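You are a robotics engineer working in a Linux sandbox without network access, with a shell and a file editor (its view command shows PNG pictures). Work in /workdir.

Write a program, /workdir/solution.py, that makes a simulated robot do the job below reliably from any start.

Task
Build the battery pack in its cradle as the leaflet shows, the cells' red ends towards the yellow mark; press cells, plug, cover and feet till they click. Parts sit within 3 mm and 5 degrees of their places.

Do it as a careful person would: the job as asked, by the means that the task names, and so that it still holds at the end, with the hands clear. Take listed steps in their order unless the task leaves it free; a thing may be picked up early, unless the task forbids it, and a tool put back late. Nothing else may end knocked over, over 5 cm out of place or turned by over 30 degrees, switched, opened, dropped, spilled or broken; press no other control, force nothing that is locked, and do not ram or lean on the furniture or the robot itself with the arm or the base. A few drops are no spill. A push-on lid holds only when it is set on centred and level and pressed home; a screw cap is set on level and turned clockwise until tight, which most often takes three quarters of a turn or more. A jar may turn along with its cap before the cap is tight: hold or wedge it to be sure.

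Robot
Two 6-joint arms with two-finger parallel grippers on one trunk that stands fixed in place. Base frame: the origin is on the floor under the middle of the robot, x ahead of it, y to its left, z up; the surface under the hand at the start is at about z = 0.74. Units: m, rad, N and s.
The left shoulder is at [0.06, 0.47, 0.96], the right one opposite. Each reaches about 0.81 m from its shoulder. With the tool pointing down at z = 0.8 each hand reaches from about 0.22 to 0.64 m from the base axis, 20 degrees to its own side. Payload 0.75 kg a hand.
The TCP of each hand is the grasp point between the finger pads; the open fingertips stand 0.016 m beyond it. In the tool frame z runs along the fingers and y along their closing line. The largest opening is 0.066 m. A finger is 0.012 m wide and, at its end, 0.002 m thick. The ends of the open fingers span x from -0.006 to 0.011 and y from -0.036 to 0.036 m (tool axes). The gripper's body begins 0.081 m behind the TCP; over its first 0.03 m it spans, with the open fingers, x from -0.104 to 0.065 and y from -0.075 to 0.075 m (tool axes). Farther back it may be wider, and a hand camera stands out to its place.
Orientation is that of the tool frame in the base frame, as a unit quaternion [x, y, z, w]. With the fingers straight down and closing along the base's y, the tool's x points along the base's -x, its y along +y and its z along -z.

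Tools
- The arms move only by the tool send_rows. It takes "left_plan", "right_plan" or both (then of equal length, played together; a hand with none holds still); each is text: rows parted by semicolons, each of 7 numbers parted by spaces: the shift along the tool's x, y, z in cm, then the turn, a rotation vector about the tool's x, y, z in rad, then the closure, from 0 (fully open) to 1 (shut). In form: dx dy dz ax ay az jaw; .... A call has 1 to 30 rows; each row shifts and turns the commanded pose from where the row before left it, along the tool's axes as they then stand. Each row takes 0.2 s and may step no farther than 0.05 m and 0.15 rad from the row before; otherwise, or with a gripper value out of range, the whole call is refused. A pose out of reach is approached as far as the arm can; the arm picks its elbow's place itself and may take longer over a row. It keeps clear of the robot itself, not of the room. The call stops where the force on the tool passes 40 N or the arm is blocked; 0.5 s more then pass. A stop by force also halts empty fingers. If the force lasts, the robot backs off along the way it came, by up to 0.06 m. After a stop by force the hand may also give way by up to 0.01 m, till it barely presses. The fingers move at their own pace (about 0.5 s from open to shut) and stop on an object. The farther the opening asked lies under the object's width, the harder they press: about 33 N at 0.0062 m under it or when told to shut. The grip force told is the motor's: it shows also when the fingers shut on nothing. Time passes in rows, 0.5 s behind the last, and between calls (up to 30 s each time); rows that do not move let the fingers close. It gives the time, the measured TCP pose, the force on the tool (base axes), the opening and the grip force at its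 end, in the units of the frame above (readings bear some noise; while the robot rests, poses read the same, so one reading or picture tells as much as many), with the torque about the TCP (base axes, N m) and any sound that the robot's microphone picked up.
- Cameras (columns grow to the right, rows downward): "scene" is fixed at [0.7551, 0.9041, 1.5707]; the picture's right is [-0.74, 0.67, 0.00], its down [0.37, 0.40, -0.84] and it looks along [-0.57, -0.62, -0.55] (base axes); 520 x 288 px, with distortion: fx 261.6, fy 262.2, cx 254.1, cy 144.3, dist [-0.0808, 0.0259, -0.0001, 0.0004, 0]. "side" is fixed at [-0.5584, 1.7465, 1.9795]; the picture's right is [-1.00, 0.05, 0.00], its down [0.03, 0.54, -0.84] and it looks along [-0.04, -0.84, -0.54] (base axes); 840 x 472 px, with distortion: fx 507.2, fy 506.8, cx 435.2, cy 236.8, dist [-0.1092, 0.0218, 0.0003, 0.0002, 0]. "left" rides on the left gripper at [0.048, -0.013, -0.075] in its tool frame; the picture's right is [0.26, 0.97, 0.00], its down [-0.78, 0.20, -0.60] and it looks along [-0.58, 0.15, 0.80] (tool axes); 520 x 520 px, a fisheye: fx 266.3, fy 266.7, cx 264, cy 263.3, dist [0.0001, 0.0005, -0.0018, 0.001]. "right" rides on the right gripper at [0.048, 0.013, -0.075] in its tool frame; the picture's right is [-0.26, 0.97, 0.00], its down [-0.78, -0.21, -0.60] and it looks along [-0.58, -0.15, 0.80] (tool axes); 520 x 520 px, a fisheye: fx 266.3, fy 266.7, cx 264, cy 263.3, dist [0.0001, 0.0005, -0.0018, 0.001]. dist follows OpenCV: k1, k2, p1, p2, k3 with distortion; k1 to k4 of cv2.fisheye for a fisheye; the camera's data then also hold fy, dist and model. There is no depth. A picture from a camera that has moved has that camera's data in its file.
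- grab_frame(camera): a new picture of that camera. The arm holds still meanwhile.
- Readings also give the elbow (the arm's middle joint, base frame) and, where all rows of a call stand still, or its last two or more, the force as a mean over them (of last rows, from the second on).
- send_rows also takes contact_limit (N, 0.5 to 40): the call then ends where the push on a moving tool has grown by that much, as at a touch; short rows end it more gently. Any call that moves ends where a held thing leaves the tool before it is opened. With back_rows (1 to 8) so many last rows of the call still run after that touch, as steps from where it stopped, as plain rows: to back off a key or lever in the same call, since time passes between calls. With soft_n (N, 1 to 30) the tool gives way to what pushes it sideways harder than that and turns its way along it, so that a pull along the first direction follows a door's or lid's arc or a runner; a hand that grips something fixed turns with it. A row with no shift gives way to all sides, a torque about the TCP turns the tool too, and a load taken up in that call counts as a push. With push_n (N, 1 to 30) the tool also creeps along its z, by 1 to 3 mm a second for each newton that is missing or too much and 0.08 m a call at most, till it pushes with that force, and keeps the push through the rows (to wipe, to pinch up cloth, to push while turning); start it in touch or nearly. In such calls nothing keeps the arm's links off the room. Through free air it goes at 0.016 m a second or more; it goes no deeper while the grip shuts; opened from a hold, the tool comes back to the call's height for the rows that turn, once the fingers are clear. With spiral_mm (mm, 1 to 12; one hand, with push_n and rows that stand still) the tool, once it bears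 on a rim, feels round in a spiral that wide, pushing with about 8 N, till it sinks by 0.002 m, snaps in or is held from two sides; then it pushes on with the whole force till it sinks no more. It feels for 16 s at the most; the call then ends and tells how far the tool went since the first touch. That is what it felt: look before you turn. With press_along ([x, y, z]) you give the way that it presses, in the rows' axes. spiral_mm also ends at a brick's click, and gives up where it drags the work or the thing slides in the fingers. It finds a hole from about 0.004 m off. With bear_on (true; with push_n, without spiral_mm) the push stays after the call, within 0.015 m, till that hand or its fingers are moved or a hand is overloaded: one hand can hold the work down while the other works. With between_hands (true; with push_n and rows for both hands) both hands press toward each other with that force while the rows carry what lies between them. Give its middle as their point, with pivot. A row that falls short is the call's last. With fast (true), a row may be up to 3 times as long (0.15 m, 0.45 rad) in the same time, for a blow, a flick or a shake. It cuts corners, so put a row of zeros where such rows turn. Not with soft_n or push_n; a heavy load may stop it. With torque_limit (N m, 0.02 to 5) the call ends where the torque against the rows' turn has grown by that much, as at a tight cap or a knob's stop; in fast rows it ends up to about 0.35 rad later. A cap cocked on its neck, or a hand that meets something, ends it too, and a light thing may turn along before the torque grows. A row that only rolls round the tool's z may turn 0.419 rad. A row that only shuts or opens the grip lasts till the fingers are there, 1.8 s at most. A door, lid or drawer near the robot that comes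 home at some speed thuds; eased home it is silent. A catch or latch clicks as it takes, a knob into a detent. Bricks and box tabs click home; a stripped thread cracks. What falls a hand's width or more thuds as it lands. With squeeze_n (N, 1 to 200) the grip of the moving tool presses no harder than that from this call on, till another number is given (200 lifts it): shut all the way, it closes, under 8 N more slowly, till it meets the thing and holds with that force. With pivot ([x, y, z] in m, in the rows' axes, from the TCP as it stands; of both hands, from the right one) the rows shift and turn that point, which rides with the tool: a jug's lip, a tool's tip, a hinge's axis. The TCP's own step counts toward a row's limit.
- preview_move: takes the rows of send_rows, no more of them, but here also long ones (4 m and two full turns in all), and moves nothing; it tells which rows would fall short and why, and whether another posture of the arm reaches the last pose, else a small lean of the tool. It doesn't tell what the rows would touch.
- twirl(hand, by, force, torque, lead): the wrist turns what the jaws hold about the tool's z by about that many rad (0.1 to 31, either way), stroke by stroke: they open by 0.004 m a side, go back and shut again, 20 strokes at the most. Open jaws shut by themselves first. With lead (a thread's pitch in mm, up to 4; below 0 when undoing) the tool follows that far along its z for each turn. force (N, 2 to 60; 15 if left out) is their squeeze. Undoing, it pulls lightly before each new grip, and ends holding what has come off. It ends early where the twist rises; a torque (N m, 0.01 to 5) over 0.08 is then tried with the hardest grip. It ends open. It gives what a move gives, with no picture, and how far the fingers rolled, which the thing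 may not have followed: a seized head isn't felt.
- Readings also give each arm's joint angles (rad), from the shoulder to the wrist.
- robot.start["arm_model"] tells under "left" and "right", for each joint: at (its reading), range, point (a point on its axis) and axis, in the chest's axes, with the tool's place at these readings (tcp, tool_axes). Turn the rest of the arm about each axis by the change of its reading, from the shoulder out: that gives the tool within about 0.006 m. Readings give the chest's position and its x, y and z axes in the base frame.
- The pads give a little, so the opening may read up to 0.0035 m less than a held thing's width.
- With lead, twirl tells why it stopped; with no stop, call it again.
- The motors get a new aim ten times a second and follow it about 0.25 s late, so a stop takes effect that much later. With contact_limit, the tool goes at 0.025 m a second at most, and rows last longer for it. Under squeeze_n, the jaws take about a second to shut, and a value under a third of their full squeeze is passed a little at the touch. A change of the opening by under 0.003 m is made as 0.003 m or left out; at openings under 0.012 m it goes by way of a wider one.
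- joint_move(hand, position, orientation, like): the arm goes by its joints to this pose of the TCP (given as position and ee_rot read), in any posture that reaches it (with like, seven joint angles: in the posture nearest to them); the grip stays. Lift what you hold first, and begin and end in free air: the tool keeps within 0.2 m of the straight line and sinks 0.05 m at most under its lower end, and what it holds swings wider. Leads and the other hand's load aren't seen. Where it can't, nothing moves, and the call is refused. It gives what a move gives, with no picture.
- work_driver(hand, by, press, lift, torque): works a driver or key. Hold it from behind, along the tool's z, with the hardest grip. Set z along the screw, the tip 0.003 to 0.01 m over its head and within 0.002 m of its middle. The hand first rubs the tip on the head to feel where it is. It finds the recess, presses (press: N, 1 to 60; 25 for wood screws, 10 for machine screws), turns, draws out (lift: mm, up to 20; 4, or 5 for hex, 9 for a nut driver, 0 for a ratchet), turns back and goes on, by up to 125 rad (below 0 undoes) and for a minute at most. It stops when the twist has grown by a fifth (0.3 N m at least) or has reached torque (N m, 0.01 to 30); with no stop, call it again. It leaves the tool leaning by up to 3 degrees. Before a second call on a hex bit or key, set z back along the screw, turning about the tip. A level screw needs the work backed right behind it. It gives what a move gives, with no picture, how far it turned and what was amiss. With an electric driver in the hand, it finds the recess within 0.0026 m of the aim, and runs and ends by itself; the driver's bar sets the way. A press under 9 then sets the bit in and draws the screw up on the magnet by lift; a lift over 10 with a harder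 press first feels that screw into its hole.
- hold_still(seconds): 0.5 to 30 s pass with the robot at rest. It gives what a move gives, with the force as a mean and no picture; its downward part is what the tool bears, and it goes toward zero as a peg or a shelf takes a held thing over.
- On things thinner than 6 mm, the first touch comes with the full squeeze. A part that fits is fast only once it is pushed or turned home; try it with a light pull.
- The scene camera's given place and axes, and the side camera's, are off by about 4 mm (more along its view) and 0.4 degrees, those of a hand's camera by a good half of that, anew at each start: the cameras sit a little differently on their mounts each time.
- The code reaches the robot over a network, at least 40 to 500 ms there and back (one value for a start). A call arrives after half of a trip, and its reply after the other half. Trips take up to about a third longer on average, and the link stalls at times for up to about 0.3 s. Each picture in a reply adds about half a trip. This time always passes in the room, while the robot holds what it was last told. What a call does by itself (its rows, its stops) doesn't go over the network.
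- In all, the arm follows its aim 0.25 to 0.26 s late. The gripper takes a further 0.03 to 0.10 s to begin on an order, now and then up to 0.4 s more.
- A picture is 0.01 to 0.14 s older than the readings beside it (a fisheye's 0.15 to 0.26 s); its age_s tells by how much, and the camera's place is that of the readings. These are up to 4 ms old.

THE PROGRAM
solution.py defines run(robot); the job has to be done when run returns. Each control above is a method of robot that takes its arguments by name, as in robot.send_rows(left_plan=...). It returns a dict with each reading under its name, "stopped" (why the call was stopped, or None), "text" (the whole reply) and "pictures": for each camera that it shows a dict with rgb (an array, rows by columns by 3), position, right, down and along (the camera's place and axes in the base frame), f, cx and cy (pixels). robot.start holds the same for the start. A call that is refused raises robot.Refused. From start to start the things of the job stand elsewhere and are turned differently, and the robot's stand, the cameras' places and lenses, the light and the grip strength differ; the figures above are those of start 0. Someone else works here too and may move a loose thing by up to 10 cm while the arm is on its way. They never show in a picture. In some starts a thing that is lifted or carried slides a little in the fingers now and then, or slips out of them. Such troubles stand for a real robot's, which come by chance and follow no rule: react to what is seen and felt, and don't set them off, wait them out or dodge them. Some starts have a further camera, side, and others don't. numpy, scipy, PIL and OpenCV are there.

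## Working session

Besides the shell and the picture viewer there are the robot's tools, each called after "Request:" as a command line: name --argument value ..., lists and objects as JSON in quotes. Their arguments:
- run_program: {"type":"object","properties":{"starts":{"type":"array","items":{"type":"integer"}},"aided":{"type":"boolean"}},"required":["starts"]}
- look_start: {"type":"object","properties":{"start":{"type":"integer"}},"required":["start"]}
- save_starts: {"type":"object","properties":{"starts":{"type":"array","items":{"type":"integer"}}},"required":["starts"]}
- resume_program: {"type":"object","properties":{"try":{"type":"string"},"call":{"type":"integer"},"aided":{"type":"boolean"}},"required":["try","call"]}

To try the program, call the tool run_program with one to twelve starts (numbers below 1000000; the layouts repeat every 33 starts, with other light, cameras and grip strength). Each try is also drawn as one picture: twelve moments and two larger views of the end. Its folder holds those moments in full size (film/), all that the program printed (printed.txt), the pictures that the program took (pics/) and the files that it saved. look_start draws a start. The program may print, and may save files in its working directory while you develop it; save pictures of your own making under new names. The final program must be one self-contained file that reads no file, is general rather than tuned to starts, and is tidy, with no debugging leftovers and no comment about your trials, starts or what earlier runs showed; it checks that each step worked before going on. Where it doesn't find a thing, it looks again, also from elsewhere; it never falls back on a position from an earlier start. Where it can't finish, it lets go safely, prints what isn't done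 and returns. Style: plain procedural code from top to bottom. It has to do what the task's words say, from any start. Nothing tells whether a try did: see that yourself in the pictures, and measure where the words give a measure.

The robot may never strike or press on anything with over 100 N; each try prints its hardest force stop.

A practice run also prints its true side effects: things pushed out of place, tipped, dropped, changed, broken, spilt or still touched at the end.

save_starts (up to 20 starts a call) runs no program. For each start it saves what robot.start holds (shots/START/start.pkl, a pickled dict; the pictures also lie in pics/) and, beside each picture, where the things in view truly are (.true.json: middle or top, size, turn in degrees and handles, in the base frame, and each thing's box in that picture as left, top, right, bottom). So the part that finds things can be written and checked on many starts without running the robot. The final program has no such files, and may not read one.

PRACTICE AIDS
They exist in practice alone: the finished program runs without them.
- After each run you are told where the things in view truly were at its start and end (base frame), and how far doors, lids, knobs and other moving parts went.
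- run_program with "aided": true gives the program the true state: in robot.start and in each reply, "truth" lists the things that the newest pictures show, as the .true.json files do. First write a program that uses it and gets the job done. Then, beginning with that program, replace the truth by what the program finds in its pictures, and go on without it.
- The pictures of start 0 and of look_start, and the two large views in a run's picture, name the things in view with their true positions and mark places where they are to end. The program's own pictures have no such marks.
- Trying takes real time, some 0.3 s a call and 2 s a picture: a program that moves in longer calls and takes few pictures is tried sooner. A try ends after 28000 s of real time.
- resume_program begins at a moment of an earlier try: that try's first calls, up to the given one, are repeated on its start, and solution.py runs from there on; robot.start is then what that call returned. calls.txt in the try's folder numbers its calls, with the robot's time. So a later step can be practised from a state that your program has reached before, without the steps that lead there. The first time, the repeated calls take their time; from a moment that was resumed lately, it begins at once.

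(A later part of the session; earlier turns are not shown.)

```bash
cd /workdir; cat > tools_truth.py <<'E'
import json,glob,pickle
def truth(s):
    seen={}
    out=[]
    for c in ['scene','left','right','side']:
        try: d=json.load(open(f'/workdir/shots/{s}/pics/000_{c}.true.json'))
        except: continue
        for t in d['things']:
            k=(t['name'],tuple(t['centre']))
            if k not in seen:
                seen[k]=1; out.append(t)
    return out
E
python3 - <<'E'
import sys; sys.path.insert(0,'/workdir')
from tools_truth import *
import numpy as np, cv2, collections
W=700;H=380
ims=[]
names=collections.Counter()
for s in range(35):
    im=np.full((H,W,3),255,np.uint8)
    P=lambda x,y:(int(W/2-y*500),int(H-(x-0.15)*500))
    for x in np.arange(0.2,0.9,0.1): cv2.line(im,P(x,0.7),P(x,-0.7),(230,230,230))
    for y in np.arange(-0.7,0.71,0.1): cv2.line(im,P(0.15,y),P(0.9,y),(230,230,230) if abs(y)>0.01 else (150,150,150))
    T=truth(s)
    for t in T:
        names[(t['name'],tuple(t['size']))]+=1
        c=np.array(t['centre'][:2]);a=np.radians(t['yaw']);u=np.array([np.cos(a),np.sin(a)]);v=np.array([-u[1],u[0]])
        L,Wd=t['size'][:2]
        if t['name']=='plug block': L,Wd=t['size'][2],t['size'][1]
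        pts=[c+i*L/2*u+j*Wd/2*v for i,j in [(1,1),(1,-1),(-1,-1),(-1,1)]]
        col={'battery cell':(0,160,0),'battery shell':(0,0,0),'battery cover':(90,90,90),'cell holder':(255,0,0),'rubber foot':(0,0,255),'plug block':(0,160,220),'protection board':(0,100,0)}.get(t['name'],(200,0,200))
        cv2.polylines(im,[np.array([P(*p) for p in pts])],True,col,1)
        cv2.circle(im,P(*(c+L/2*u)),2,col,-1)
    cv2.putText(im,str(s),(5,20),0,0.7,(0,0,0),2)
    ims.append(im)
ims.append(ims[0]*0)
for k in range(3):
    cv2.imwrite(f'/workdir/v/lay{k}.png',np.vstack([np.hstack(ims[12*k+3*i:12*k+3*i+3]) for i in range(4)]))
for k,v in names.items(): print(k,v)
E
```

```text
('battery shell', (0.238, 0.058, 0.015)) 35
('protection board', (0.124, 0.004, 0.018)) 35
('battery cell', (0.065, 0.018, 0.018)) 210
('plug block', (0.016, 0.04, 0.02)) 35
('battery cover', (0.22, 0.058, 0.021)) 35
('rubber foot', (0.024, 0.014, 0.012)) 67
('cell holder', (0.244, 0.092, 0.01)) 35
('leaflet', (0.42, 0.193, 0.265)) 8
('dusty fan', (0.054, 0.058, 0.012)) 26
('laptop drive', (0.07, 0.007, 0.1)) 33
('drive holder', (0.09, 0.048, 0.027)) 29
('green plug', (0.015, 0.013, 0.051)) 1
('thumb nut', (0.018, 0.018, 0.013)) 1
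```

View /workdir/v/lay0.png

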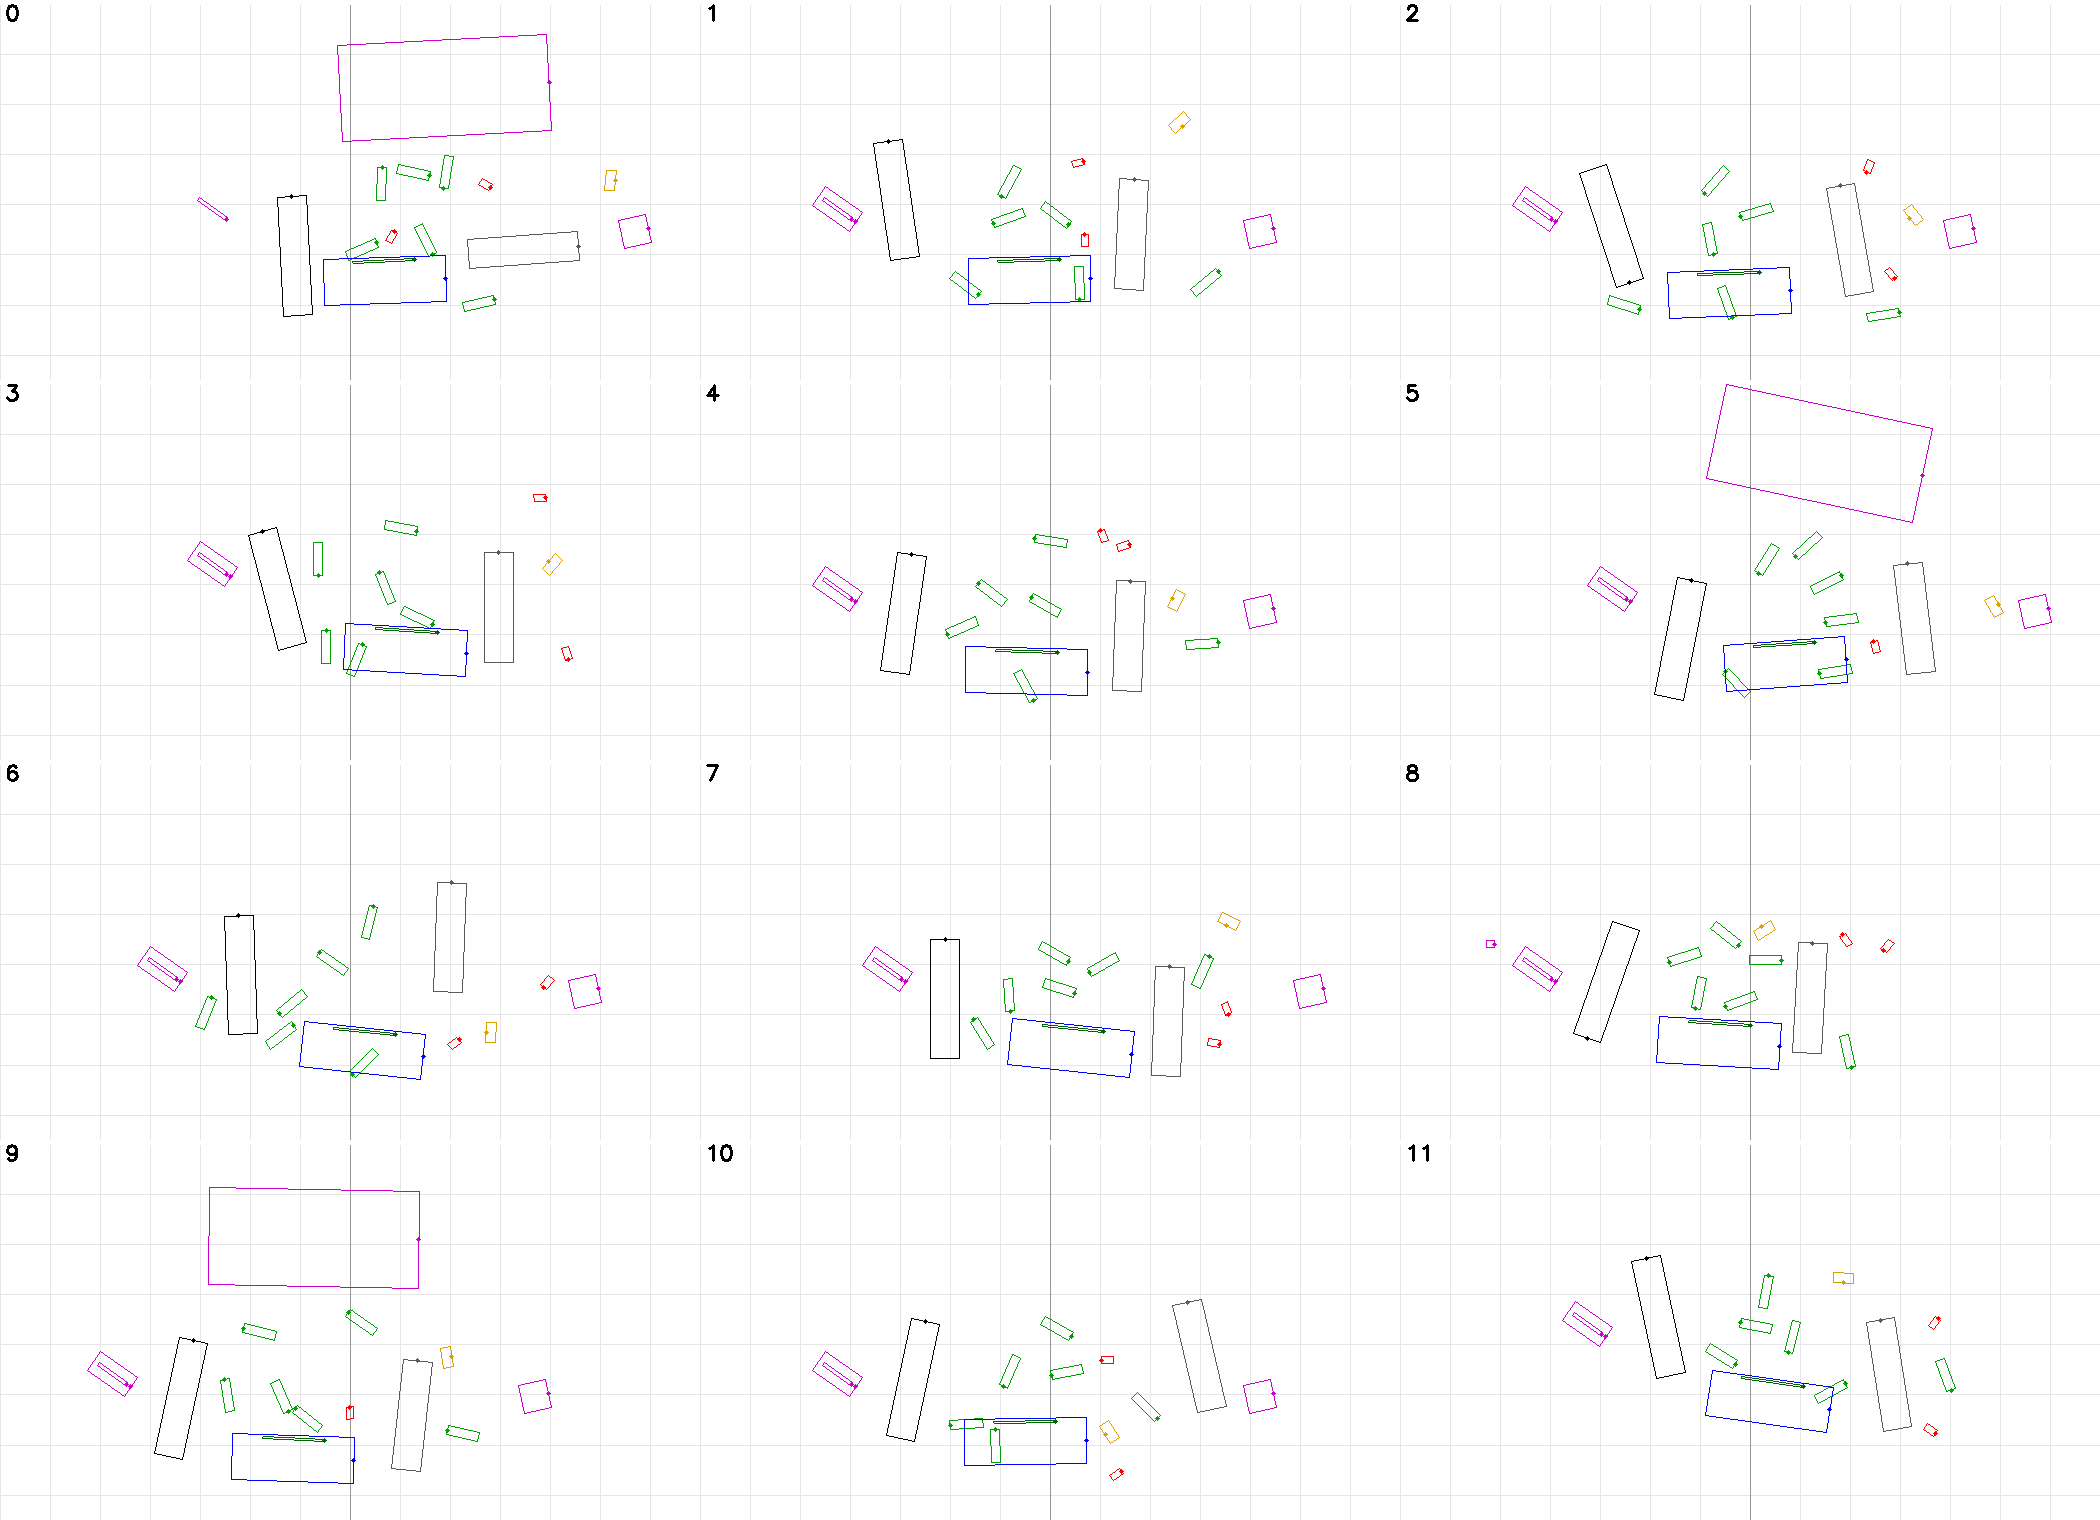

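```bash
cd /workdir; cat > solution.py <<'E'
import numpy as np, cv2, pickle
from scipy.spatial.transform import Rotation as Rot
DOWN=np.diag([-1.,1,-1])
def run(robot):
    st={'r':robot.start}
    def pose(h):
        r=st['r']; return np.array(r[h+'_position']),Rot.from_quat(r[h+'_ee_rot']).as_matrix()
    def go(h,p,R,jaw=0,**kw):
        p0,R0=pose(h)
        rv=Rot.from_matrix(R0.T@R).as_rotvec()
        n=int(max(1,np.ceil(np.linalg.norm(p-p0)/0.04),np.ceil(np.linalg.norm(rv)/0.14)))
        rows=[];Rc=R0
        for i in range(n):
            d=Rc.T@(p-p0)/n*100
            rows.append(' '.join('%.4f'%v for v in [*d,*(rv/n),jaw]))
            Rc=Rc@Rot.from_rotvec(rv/n).as_matrix()
        r=robot.send_rows(**{h+'_plan':'; '.join(rows)},**kw)
        st['r']={**st['r'],**r}
        p1,R1=pose(h)
        print('go',h,np.round(p,4),'err mm',np.round((p1-p)*1000,1),np.round(np.degrees(Rot.from_matrix(R1@R.T).as_rotvec()),2),r['stopped'],list(r['pictures']))
        return r
    r=go('right',np.array([0.45,-0.3,1.05]),DOWN)
    print(r['text']); print(r.keys())
    for i in range(3):
        r=robot.send_rows(right_plan='0 0 0 0 0 0 0'); print(r['right_position'],r['right_ee_rot'],r['t'])
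    r=robot.grab_frame(camera='right'); print(r.keys(), r['text'])
    go('left',np.array([0.3,0.3,1.05]),DOWN)
    T=Rot.from_euler('y',-45,degrees=True).as_matrix()@DOWN
    for z,x in [(0.96,0.68),(0.87,0.62)]:
        for y in [-0.35,-0.27,-0.19,-0.11,-0.03]:
            go('right',np.array([x-0.01,y,z+0.01]),T)
E
```

```text
(no output)
```

Request:
run_program --starts '[0]' --aided true

```text
start 0: the program ran to its end; ended at 25 s after 16 calls; force stops 0; side effects: none; picture: runs/005_start0/film.png
truly, at the start (base frame, m): battery shell middle [0.398, 0.11, 0.747], turned 3.0 degrees; protection board middle [0.388, -0.068, 0.753], turned -88.0 degrees; battery cell middle [0.566, -0.193, 0.749], turned 171.0 degrees; battery cell middle [0.542, -0.063, 0.754], turned -2.0 degrees; battery cell middle [0.565, -0.127, 0.749], turned -102.0 degrees; battery cell middle [0.43, -0.151, 0.752], turned -153.0 degrees; battery cell middle [0.303, -0.258, 0.749], turned -77.0 degrees; battery cell middle [0.411, -0.024, 0.749], turned -66.0 degrees; plug block middle [0.549, -0.521, 0.748], turned -95.0 degrees; battery cover middle [0.41, -0.347, 0.75], turned -86.0 degrees; rubber foot middle [0.436, -0.083, 0.746], turned -33.0 degrees; rubber foot middle [0.541, -0.271, 0.746], turned -122.0 degrees; cell holder middle [0.349, -0.07, 0.745], turned -88.0 degrees; leaflet middle [0.734, -0.189, 0.873], turned -87.0 degrees; dusty fan middle [0.447, -0.57, 0.746], turned -78.0 degrees; laptop drive middle [0.492, 0.275, 0.795], turned -125.0 degrees
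truly, at the end (base frame, m): battery shell middle [0.398, 0.11, 0.747], turned 3.0 degrees; protection board middle [0.388, -0.068, 0.753], turned -88.0 degrees; battery cell middle [0.566, -0.193, 0.749], turned 171.0 degrees; battery cell middle [0.542, -0.063, 0.754], turned -2.0 degrees; battery cell middle [0.565, -0.127, 0.749], turned -102.0 degrees; battery cell middle [0.43, -0.151, 0.752], turned -153.0 degrees; battery cell middle [0.303, -0.258, 0.749], turned -77.0 degrees; battery cell middle [0.411, -0.024, 0.749], turned -66.0 degrees; plug block middle [0.549, -0.521, 0.748], turned -95.0 degrees; battery cover middle [0.41, -0.347, 0.75], turned -86.0 degrees; leaflet middle [0.734, -0.189, 0.873], turned -87.0 degrees; cell holder middle [0.349, -0.07, 0.745], turned -88.0 degrees; laptop drive middle [0.492, 0.275, 0.795], turned -125.0 degrees; drive holder middle [0.492, 0.275, 0.753], turned -125.0 degrees; green network lead middle [0.466, 0.415, 0.743]; green plug middle [0.542, 0.369, 0.746], turned -90.0 degrees
go right [ 0.45 -0.3   1.05] err mm [-1.9  0.   1.4] [ 0.11 -0.23  0.11] None []
t: 1.3
left_position: [0.2887, 0.0292, 1.0752]
left_ee_rot: [0.0, 1.0, 0.008, -0.003]
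left_wrist_force: [6.7, -11.7, 7.2]
left_wrist_torque: [0.21, 0.12, -0.04]
left_gripper_width: 0.066
left_grasp_force: 0.0
left_joint angles: [1.093, 0.593, 0.0, 0.641, 0.0, 1.925, 1.091]
left_elbow: [0.1601, 0.277, 1.1759]
right_position: [0.4481, -0.3, 1.0514]
right_ee_rot: [-0.001, 1.0, 0.001, 0.002]
right_wrist_force: [-10.2, -4.9, -6.3]
right_wrist_torque: [0.03, -0.2, -0.03]
right_gripper_width: 0.066
right_grasp_force: 0.1
right_joint angles: [0.414, 0.22, 0.0, 1.314, 0.0, 1.606, 0.41]
right_elbow: [0.1731, -0.4211, 1.24]
right joints allow a turn about the tool's z of: [2.618, -3.316]
chest position: [-0.0001, 0.0001, 0.9601]
chest axes: [[1.0, 0.0, 0.0], [0.0, 1.0, 0.0], [0.0, 0.0, 1.0]]
dict_keys(['stopped', 'text', 't', 'left_position', 'left_ee_rot', 'left_wrist_force', 'left_wrist_torque', 'left_gripper_width', 'left_grasp_force', 'left_joint angles', 'left_elbow', 'right_position', 'right_ee_rot', 'right_wrist_force', 'right_wrist_torque', 'right_gripper_width', 'right_grasp_force', 'right_joint angles', 'right_elbow', "right joints allow a turn about the tool's z of", 'chest position', 'chest axes', 'truth', 'pictures'])
[0.4485, -0.2999, 1.0517] [-0.001, 1.0, 0.001, 0.002] 2.4
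[0.4485, -0.2999, 1.0519] [-0.001, 1.0, 0.001, 0.002] 3.5
[0.4486, -0.2999, 1.0521] [0.0, 1.0, 0.001, 0.002] 4.6
dict_keys(['stopped', 'text', 'taken', 'truth', 'pictures']) taken
go left [0.3  0.3  1.05] err mm [ 0.9 -2.7 -0.3] [-0.34  0.46  0.  ] None []
go right [ 0.67 -0.35  0.97] err mm [-4.6 -0.8 -5.2] [-0.15  1.1   0.06] None []
go right [ 0.67 -0.27  0.97] err mm [ 3.6 -1.1  2.1] [ 0.09 -0.8  -0.21] None []
go right [ 0.67 -0.19  0.97] err mm [ 0.5 -0.8  0.1] [0.17 0.08 0.19] None []
go right [ 0.67 -0.11  0.97] err mm [  4.  -10.1   8.2] [ 0.7  -1.16 -0.2 ] None []
go right [ 0.67 -0.03  0.97] err mm [  1.5 -89.2  -3.7] [-0.06  0.08 -0.15] None []
go right [ 0.61 -0.35  0.88] err mm [ -1.5  -0.1 -11.5] [-0.27  1.42 -0.24] None []
go right [ 0.61 -0.27  0.88] err mm [-2.2 -3.4 16. ] [ 0.5  -1.67  0.58] None []
go right [ 0.61 -0.19  0.88] err mm [ 2.5 -0.2  0.9] [-0.41 -0.13  0.08] None []
go right [ 0.61 -0.11  0.88] err mm [ 0.8  1.1 -1.8] [-0.12  0.08 -0.3 ] None []
go right [ 0.61 -0.03  0.88] err mm [ 2.3 -1.3  1.5] [ 0.09 -0.28 -0.21] None []
```

```bash
cd /workdir; ls runs/005_start0 runs/005_start0/pics; cat runs/005_start0/calls.txt | cut -c1-200 | head -20
python3 - <<'E'
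s=open('solution.py').read()
i=s.index("    r=go('right',np.array([0.45")
s=s[:i]+'''
    go('left',np.array([0.3,0.3,1.05]),DOWN)
    T=Rot.from_euler('y',-60,degrees=True).as_matrix()@DOWN
    go('right',np.array([0.6,-0.3,1.0]),T)
    robot.grab_frame(camera='right')
    for z,x in [(0.95,0.72),(0.85,0.65)]:
        for y in [-0.35,-0.27,-0.19,-0.11,-0.03]:
            if x>0.7 and y>-0.1:
                go('right',np.array([x-0.01,y-0.05,z+0.01]),Rot.from_euler('z',30,degrees=True).as_matrix()@T)
            else:
                go('right',np.array([x-0.01,y,z+0.01]),T)
            robot.grab_frame(camera='right')
        go('right',np.array([0.6,-0.3,0.95]),T)
'''
open('solution.py','w').write(s)
E
```

```text
runs/005_start0:
calls.txt
film
film.png
pics
printed.txt
solution.py

runs/005_start0/pics:
000_left.json
000_left.png
000_right.json
000_right.png
000_scene.json
000_scene.png
000_side.json
000_side.png
005_right.json
005_right.png
1 1.3 s send_rows
2 2.4 s send_rows
3 3.5 s send_rows
4 4.6 s send_rows
5 5.0 s grab_frame
6 7.5 s send_rows
7 9.9 s send_rows
8 11.3 s send_rows
9 12.9 s send_rows
10 14.7 s send_rows
11 15.8 s send_rows
12 18.4 s send_rows
13 19.9 s send_rows
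14 21.4 s send_rows
15 23.1 s send_rows
16 24.6 s send_rows
```

Request:
run_program --starts '[0]' --aided true

```text
start 0: the program ran to its end; ended at 33 s after 25 calls; force stops 0; side effects: none; picture: runs/006_start0/film.png
truly, at the start (base frame, m): battery shell middle [0.398, 0.11, 0.747], turned 3.0 degrees; protection board middle [0.388, -0.068, 0.753], turned -88.0 degrees; battery cell middle [0.566, -0.193, 0.749], turned 171.0 degrees; battery cell middle [0.542, -0.063, 0.754], turned -2.0 degrees; battery cell middle [0.565, -0.127, 0.749], turned -102.0 degrees; battery cell middle [0.43, -0.151, 0.752], turned -153.0 degrees; battery cell middle [0.303, -0.258, 0.749], turned -77.0 degrees; battery cell middle [0.411, -0.024, 0.749], turned -66.0 degrees; plug block middle [0.549, -0.521, 0.748], turned -95.0 degrees; battery cover middle [0.41, -0.347, 0.75], turned -86.0 degrees; rubber foot middle [0.436, -0.083, 0.746], turned -33.0 degrees; rubber foot middle [0.541, -0.271, 0.746], turned -122.0 degrees; cell holder middle [0.349, -0.07, 0.745], turned -88.0 degrees; leaflet middle [0.734, -0.189, 0.873], turned -87.0 degrees; dusty fan middle [0.447, -0.57, 0.746], turned -78.0 degrees; laptop drive middle [0.492, 0.275, 0.795], turned -125.0 degrees
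truly, at the end (base frame, m): battery shell middle [0.398, 0.11, 0.747], turned 3.0 degrees; protection board middle [0.388, -0.068, 0.753], turned -88.0 degrees; battery cell middle [0.566, -0.193, 0.749], turned 171.0 degrees; battery cell middle [0.542, -0.063, 0.754], turned -2.0 degrees; battery cell middle [0.565, -0.127, 0.749], turned -102.0 degrees; battery cell middle [0.43, -0.151, 0.752], turned -153.0 degrees; battery cell middle [0.303, -0.258, 0.749], turned -77.0 degrees; battery cell middle [0.411, -0.024, 0.749], turned -66.0 degrees; plug block middle [0.549, -0.521, 0.748], turned -95.0 degrees; battery cover middle [0.41, -0.347, 0.75], turned -86.0 degrees; leaflet middle [0.734, -0.189, 0.873], turned -87.0 degrees; laptop drive middle [0.492, 0.275, 0.795], turned -125.0 degrees; dusty fan middle [0.447, -0.57, 0.746], turned -78.0 degrees; drive holder middle [0.492, 0.275, 0.753], turned -125.0 degrees; green network lead middle [0.466, 0.415, 0.743]; cell holder middle [0.349, -0.07, 0.745], turned -88.0 degrees
go left [0.3  0.3  1.05] err mm [-0.4 -2.  -0.4] [-0.11  0.46 -0.11] None []
go right [ 0.6 -0.3  1. ] err mm [ 0.6 -0.8  7.4] [ 0.97 -0.41 -0.76] None []
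go right [ 0.71 -0.35  0.96] err mm [-3.3 -0.4 -6.7] [-1.11  0.77  0.55] None []
go right [ 0.71 -0.27  0.96] err mm [ 3.3 -0.7  3.2] [ 0.23 -0.26  0.53] None []
go right [ 0.71 -0.19  0.96] err mm [ 0.5  0.2 -2.4] [ 0.16 -0.26 -0.04] None []
go right [ 0.71 -0.11  0.96] err mm [ 2.9 -5.1  0.5] [-0.2  -0.1  -0.11] None []
go right [ 0.71 -0.08  0.96] err mm [ -4.1  -1.2 -32.3] [-1.67  2.55 -0.04] None []
go right [ 0.6  -0.3   0.95] err mm [0.4 3.6 6. ] [ 1.62 -1.08  0.41] None []
go right [ 0.64 -0.35  0.86] err mm [ 0.6 -3.1 14.9] [ 0.39 -1.18 -0.44] None []
go right [ 0.64 -0.27  0.86] err mm [-0.7 -2.3  0.9] [0.  0.1 0. ] None []
go right [ 0.64 -0.19  0.86] err mm [ 0.4 -1.2  0.3] [-0.31 -0.    0.08] None []
go right [ 0.64 -0.11  0.86] err mm [ 1.4 -0.9 -0.4] [-0.21 -0.26  0.14] None []
go right [ 0.64 -0.03  0.86] err mm [ 2.3 -3.   1.6] [-0.2  -0.1  -0.11] None []
go right [ 0.6  -0.3   0.95] err mm [ -2.1   2.4 -14.7] [-0.03  1.02 -0.41] None []
```

```bash
cd /workdir; cat > tools_view.py <<'E'
import cv2,numpy as np,json,glob
def load(f):
    c=json.load(open(f[:-4]+'.json'))
    for k in ['position','right','down','along','dist']: c[k]=np.array(c[k],float)
    c['rgb']=cv2.imread(f)[:,:,::-1].copy()
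    return c
def proj(c,P):
    d=np.asarray(P,float)-c['position']
    x=d@c['right'];y=d@c['down'];z=d@c['along']
    r=np.hypot(x,y)+1e-12;th=np.arctan2(r,z);k=c['dist']
    t2=th*th
    td=th*(1+t2*(k[0]+t2*(k[1]+t2*(k[2]+t2*k[3]))))
    return np.stack([c['cx']+c['f']*td*x/r,c['cy']+c['fy']*td*y/r],-1)
def plane(c,o,u,v,w,h):
    g=np.array(o)+np.arange(w)[None,:,None]*np.array(u)+np.arange(h)[:,None,None]*np.array(v)
    m=proj(c,g).astype(np.float32)
    return cv2.remap(c['rgb'],m[...,0],m[...,1],cv2.INTER_CUBIC)
def save(name,im): cv2.imwrite('/workdir/v/'+name+'.png',np.ascontiguousarray(im[:,:,::-1]))
def grid(ims,n):
    h=max(i.shape[0] for i in ims);w=max(i.shape[1] for i in ims)
    ims=[np.pad(i,((0,h-i.shape[0]),(0,w-i.shape[1]),(0,0))) for i in ims]
    while len(ims)%n: ims.append(ims[0]*0)
    return np.vstack([np.hstack(ims[i:i+n]) for i in range(0,len(ims),n)])
E
python3 - <<'E'
import sys; sys.path.insert(0,'/workdir')
from tools_view import *
fs=sorted(glob.glob('/workdir/runs/006_start0/pics/*right.png'))[1:]
print(fs)
save('a',grid([load(f)['rgb'][::-1,::-1] for f in fs],4))
E
```

```text
['/workdir/runs/006_start0/pics/003_right.png', '/workdir/runs/006_start0/pics/006_right.png', '/workdir/runs/006_start0/pics/008_right.png', '/workdir/runs/006_start0/pics/011_right.png', '/workdir/runs/006_start0/pics/013_right.png', '/workdir/runs/006_start0/pics/015_right.png', '/workdir/runs/006_start0/pics/019_right.png', '/workdir/runs/006_start0/pics/022_right.png', '/workdir/runs/006_start0/pics/024_right.png', '/workdir/runs/006_start0/pics/026_right.png', '/workdir/runs/006_start0/pics/029_right.png']
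```

View /workdir/v/a.png

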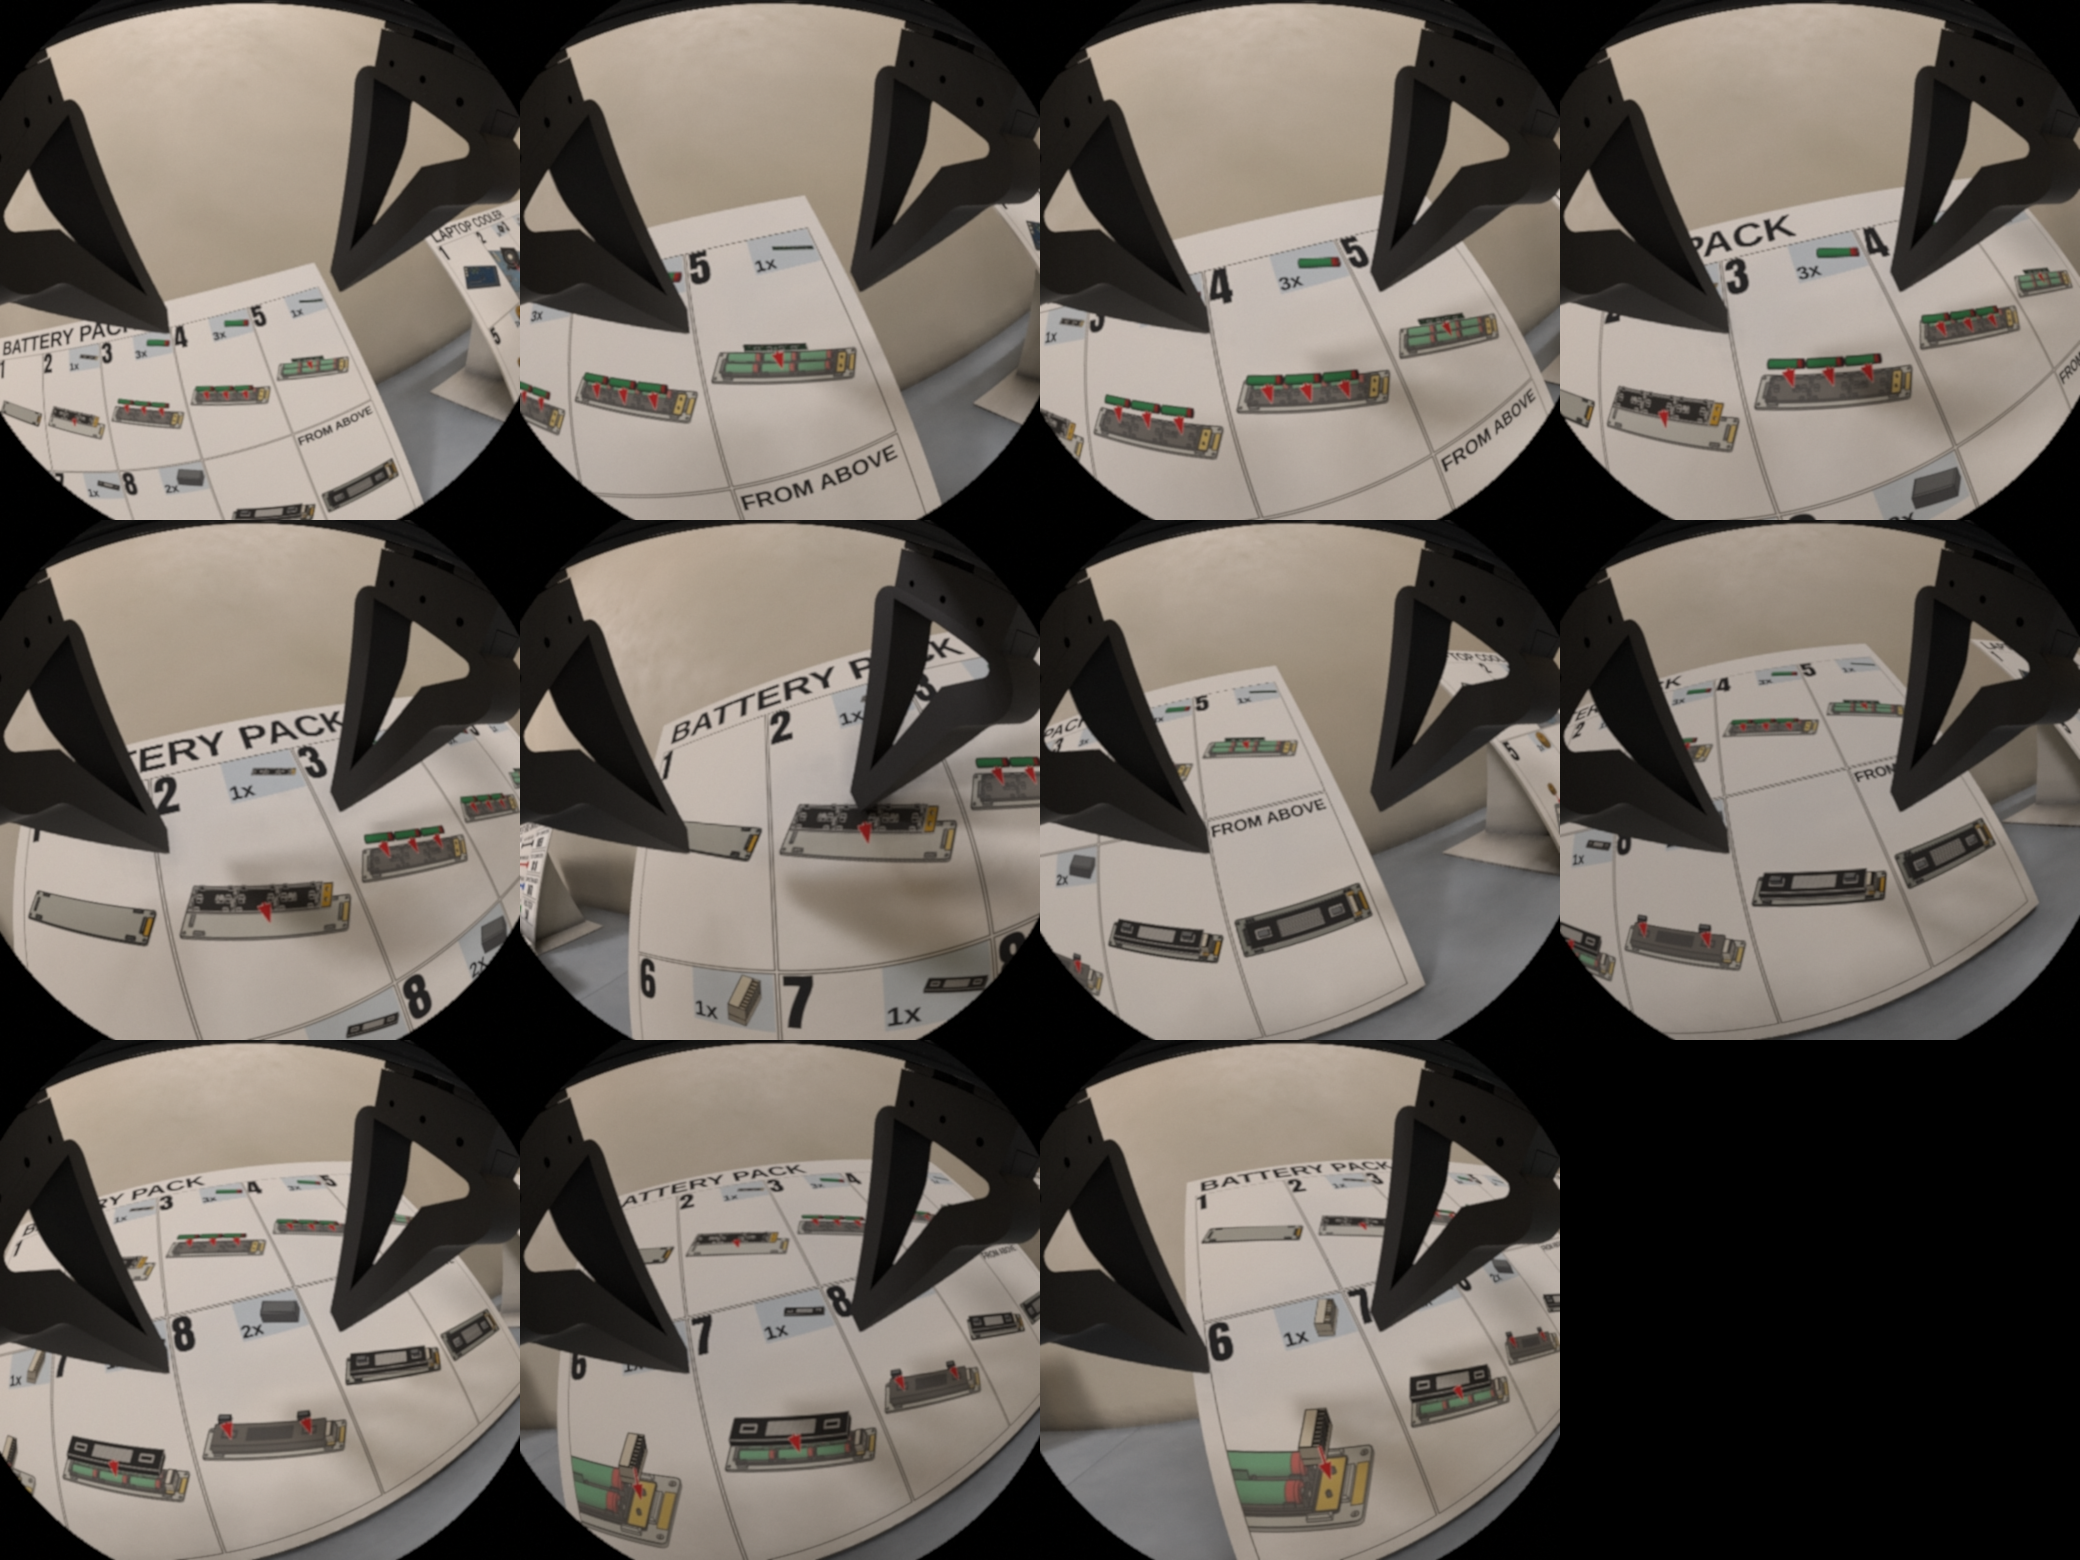

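```bash
cd /workdir; python3 - <<'E'
import sys; sys.path.insert(0,'/workdir')
from tools_view import *
fs=sorted(glob.glob('/workdir/runs/006_start0/pics/*right.png'))[1:]
I=[load(f)['rgb'][::-1,::-1] for f in fs]
def crop(i,x,y,w=220,h=130):
    x-=520*(i%4);y-=520*(i//4)
    return cv2.resize(I[i][max(0,y-h//2):y+h//2,max(0,x-w//2):x+w//2],None,fx=4.5,fy=4.5,interpolation=cv2.INTER_CUBIC)
save('a',grid([crop(4,265,910),crop(3,1835,380),crop(2,1315,390),crop(1,785,365),crop(10,1300,1470),crop(9,800,1440),crop(8,275,1440),crop(6,1300,915)],2))
E
```

```text
(no output)
```

View /workdir/v/a.png

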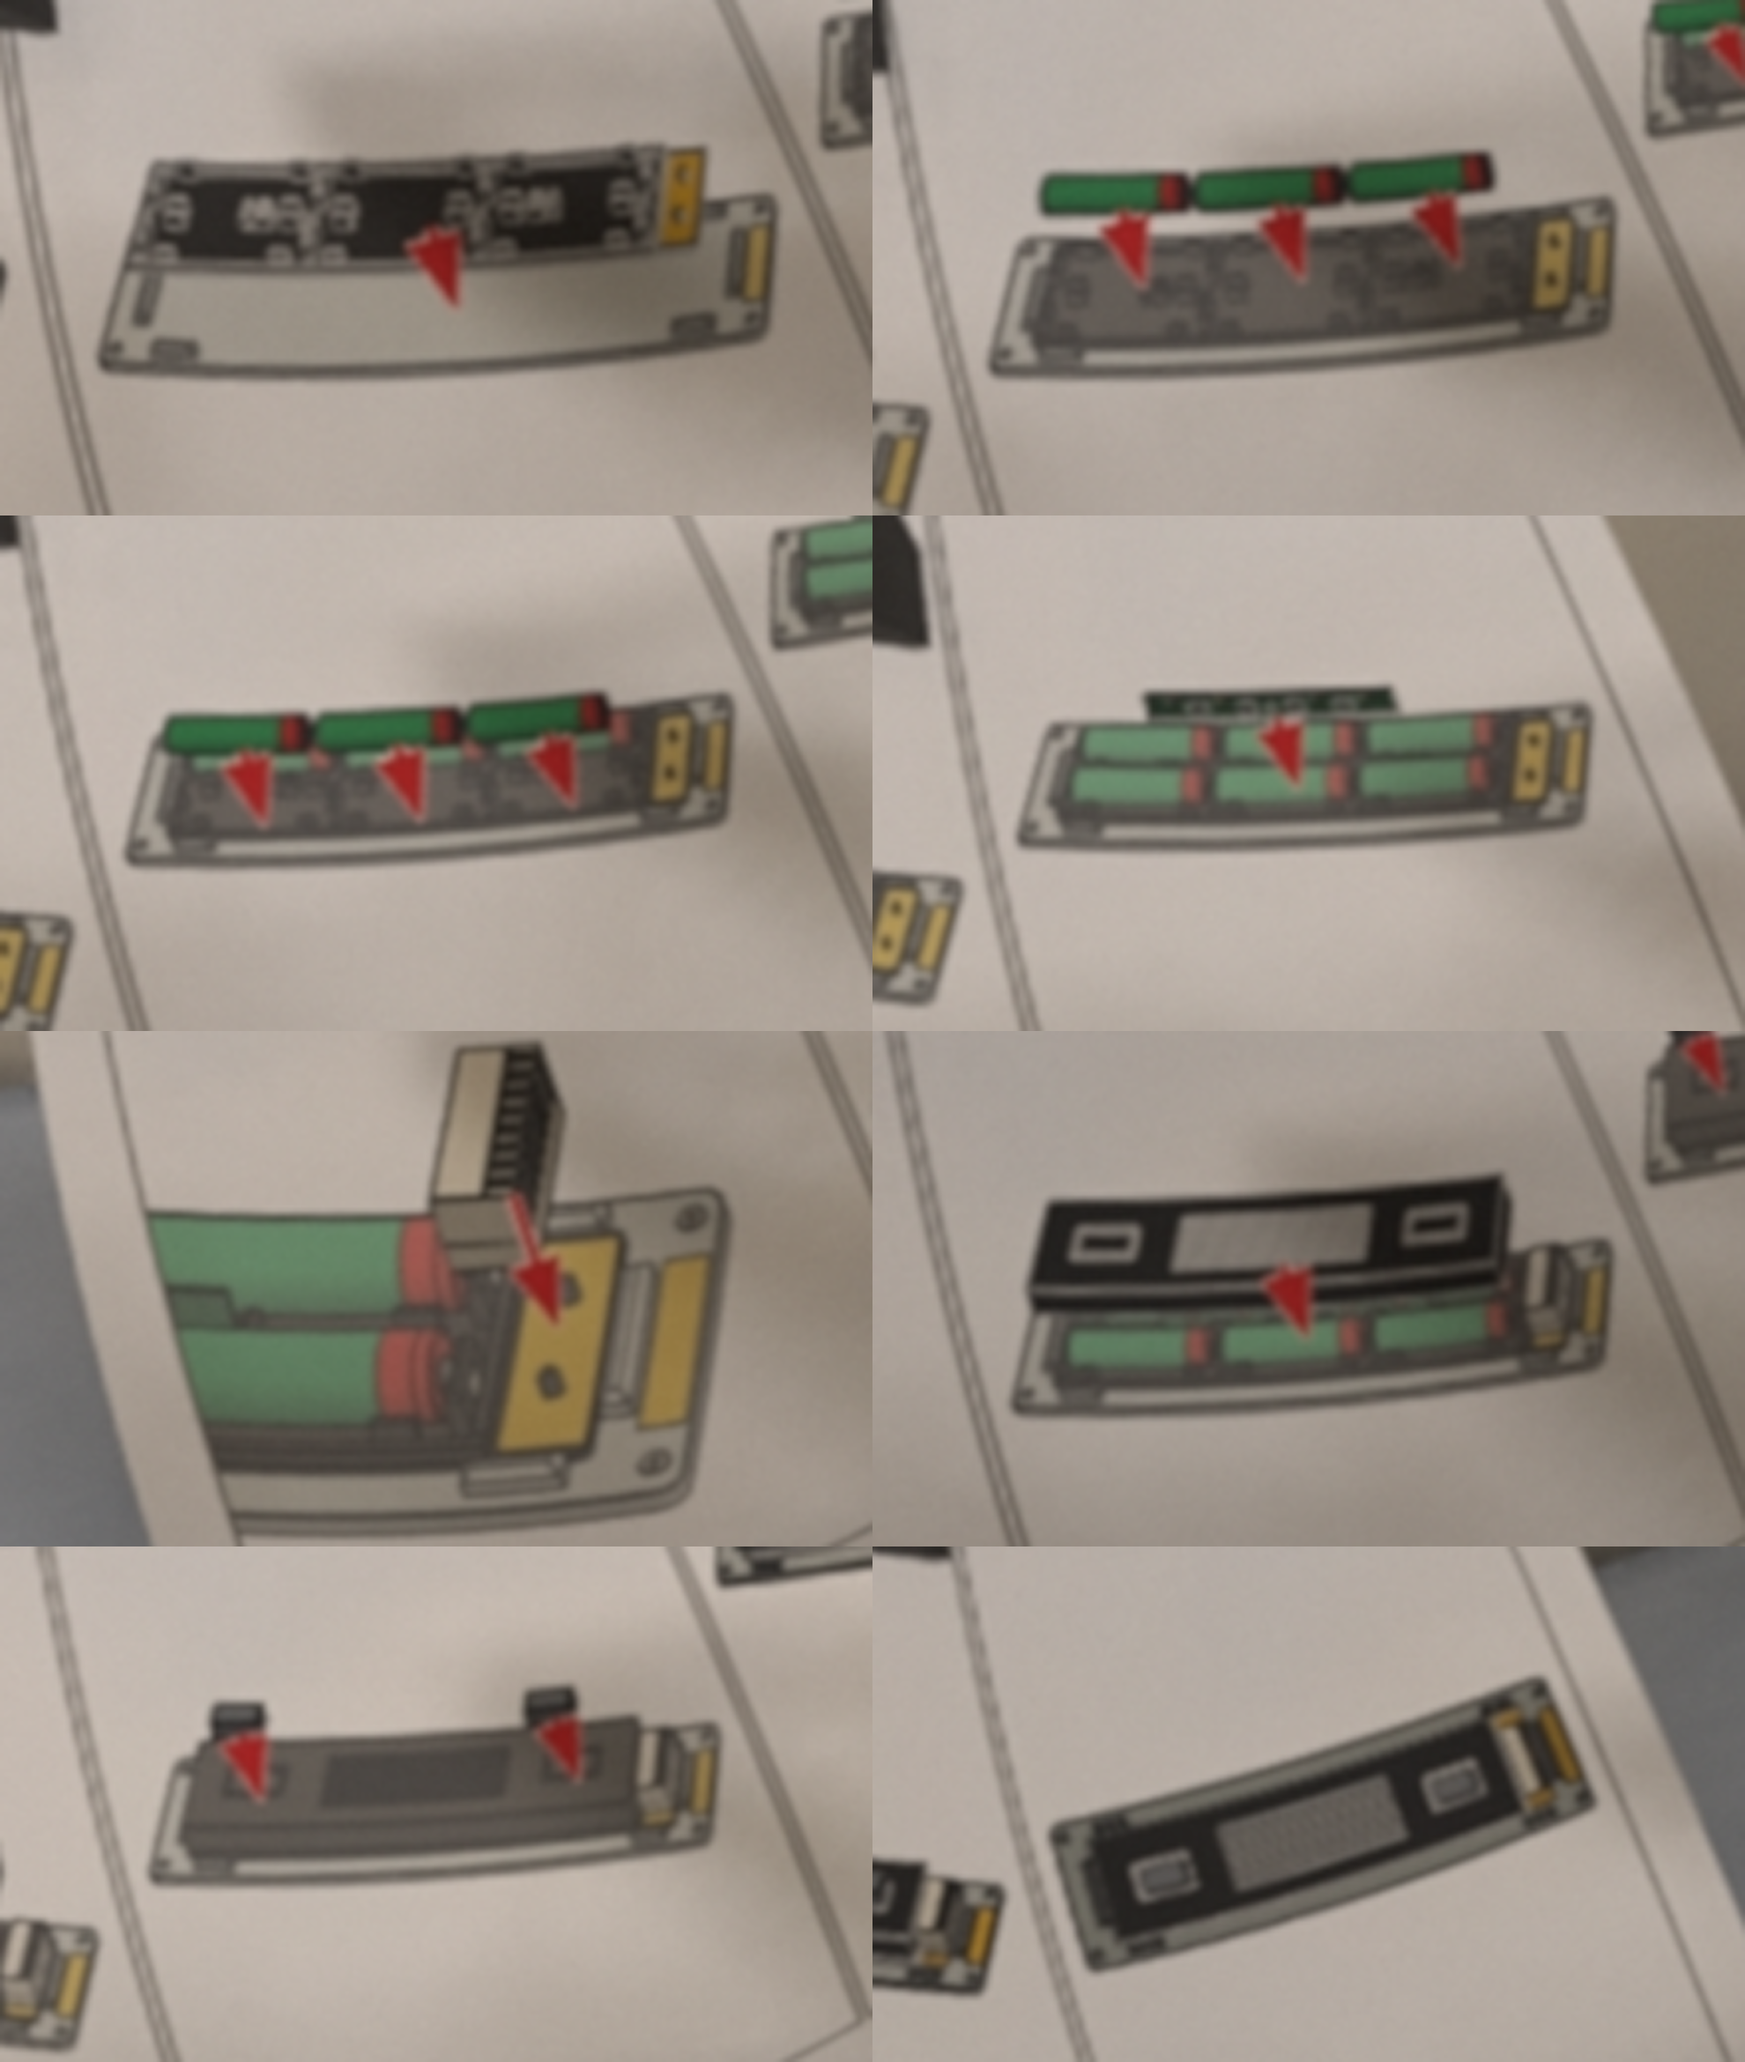

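```bash
cd /workdir; cat > solution.py <<'E'
import numpy as np, cv2, pickle
from scipy.spatial.transform import Rotation as Rot
DOWN=np.diag([-1.,1,-1])
def rz(d): return Rot.from_euler('z',d,degrees=True).as_matrix()
def ry(d): return Rot.from_euler('y',d,degrees=True).as_matrix()
def run(robot):
    st={'r':robot.start}
    def pose(h):
        r=st['r']; return np.array(r[h+'_position']),Rot.from_quat(r[h+'_ee_rot']).as_matrix()
    cmd={h:pose(h) for h in ('left','right')}
    def go(h,p,R,jaw=0,**kw):
        p=np.array(p,float)
        p0,R0=cmd[h]
        rv=Rot.from_matrix(R0.T@R).as_rotvec()
        n=int(max(1,np.ceil(np.linalg.norm(p-p0)/0.04),np.ceil(np.linalg.norm(rv)/0.14)))
        rows=[];Rc=R0
        for i in range(n):
            d=Rc.T@(p-p0)/n*100
            rows.append(' '.join('%.4f'%v for v in [*d,*(rv/n),jaw]))
            Rc=Rc@Rot.from_rotvec(rv/n).as_matrix()
        r=robot.send_rows(**{h+'_plan':'; '.join(rows)},**kw)
        cmd[h]=(p,R)
        st['r']={**st['r'],**r}
        p1,R1=pose(h)
        print('go',h,np.round(p,4),'err mm',np.round((p1-p)*1000,1),np.round(np.degrees(Rot.from_matrix(R1@R.T).as_rotvec()),2),r['stopped'],r[h+'_wrist_force'])
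        return r
    def look(h,p,R,jaw=0):
        go(h,p,R,jaw); robot.grab_frame(camera=h)
    # shell
    go('left',[0.4,0.11,0.9],DOWN)
    for x in [0.33,0.40,0.47,0.52]:
        look('left',[x,0.11,0.785],DOWN)
    go('left',[0.4,0.11,0.85],rz(-90)@DOWN)
    for x in [0.32,0.40,0.48]:
        look('left',[x,0.11,0.785],rz(-90)@DOWN)
    go('left',[0.4,0.2,0.9],DOWN)
    go('left',[0.3,0.35,1.0],DOWN)
    # plug
    go('right',[0.55,-0.52,0.85],DOWN)
    for a in [0,70,140,-70,-140]:
        look('right',[0.549,-0.521,0.785],rz(a)@DOWN)
        if a==140: go('right',[0.549,-0.521,0.785],DOWN)
    go('right',[0.549,-0.521,0.8],DOWN)
    look('right',[0.42,-0.42,0.79],DOWN)
    look('right',[0.42,-0.28,0.79],DOWN)
    look('right',[0.541,-0.271,0.78],DOWN)
    go('right',[0.5,-0.2,0.82],DOWN)
    look('right',[0.5,-0.2,0.79],DOWN)
    look('right',[0.5,0.0,0.80],DOWN)
    look('right',[0.4,-0.04,0.79],DOWN)
    look('right',[0.39,-0.07,0.79],rz(90)@DOWN)
    look('right',[0.5,-0.1,0.9],DOWN)
E
```

```text
(no output)
```

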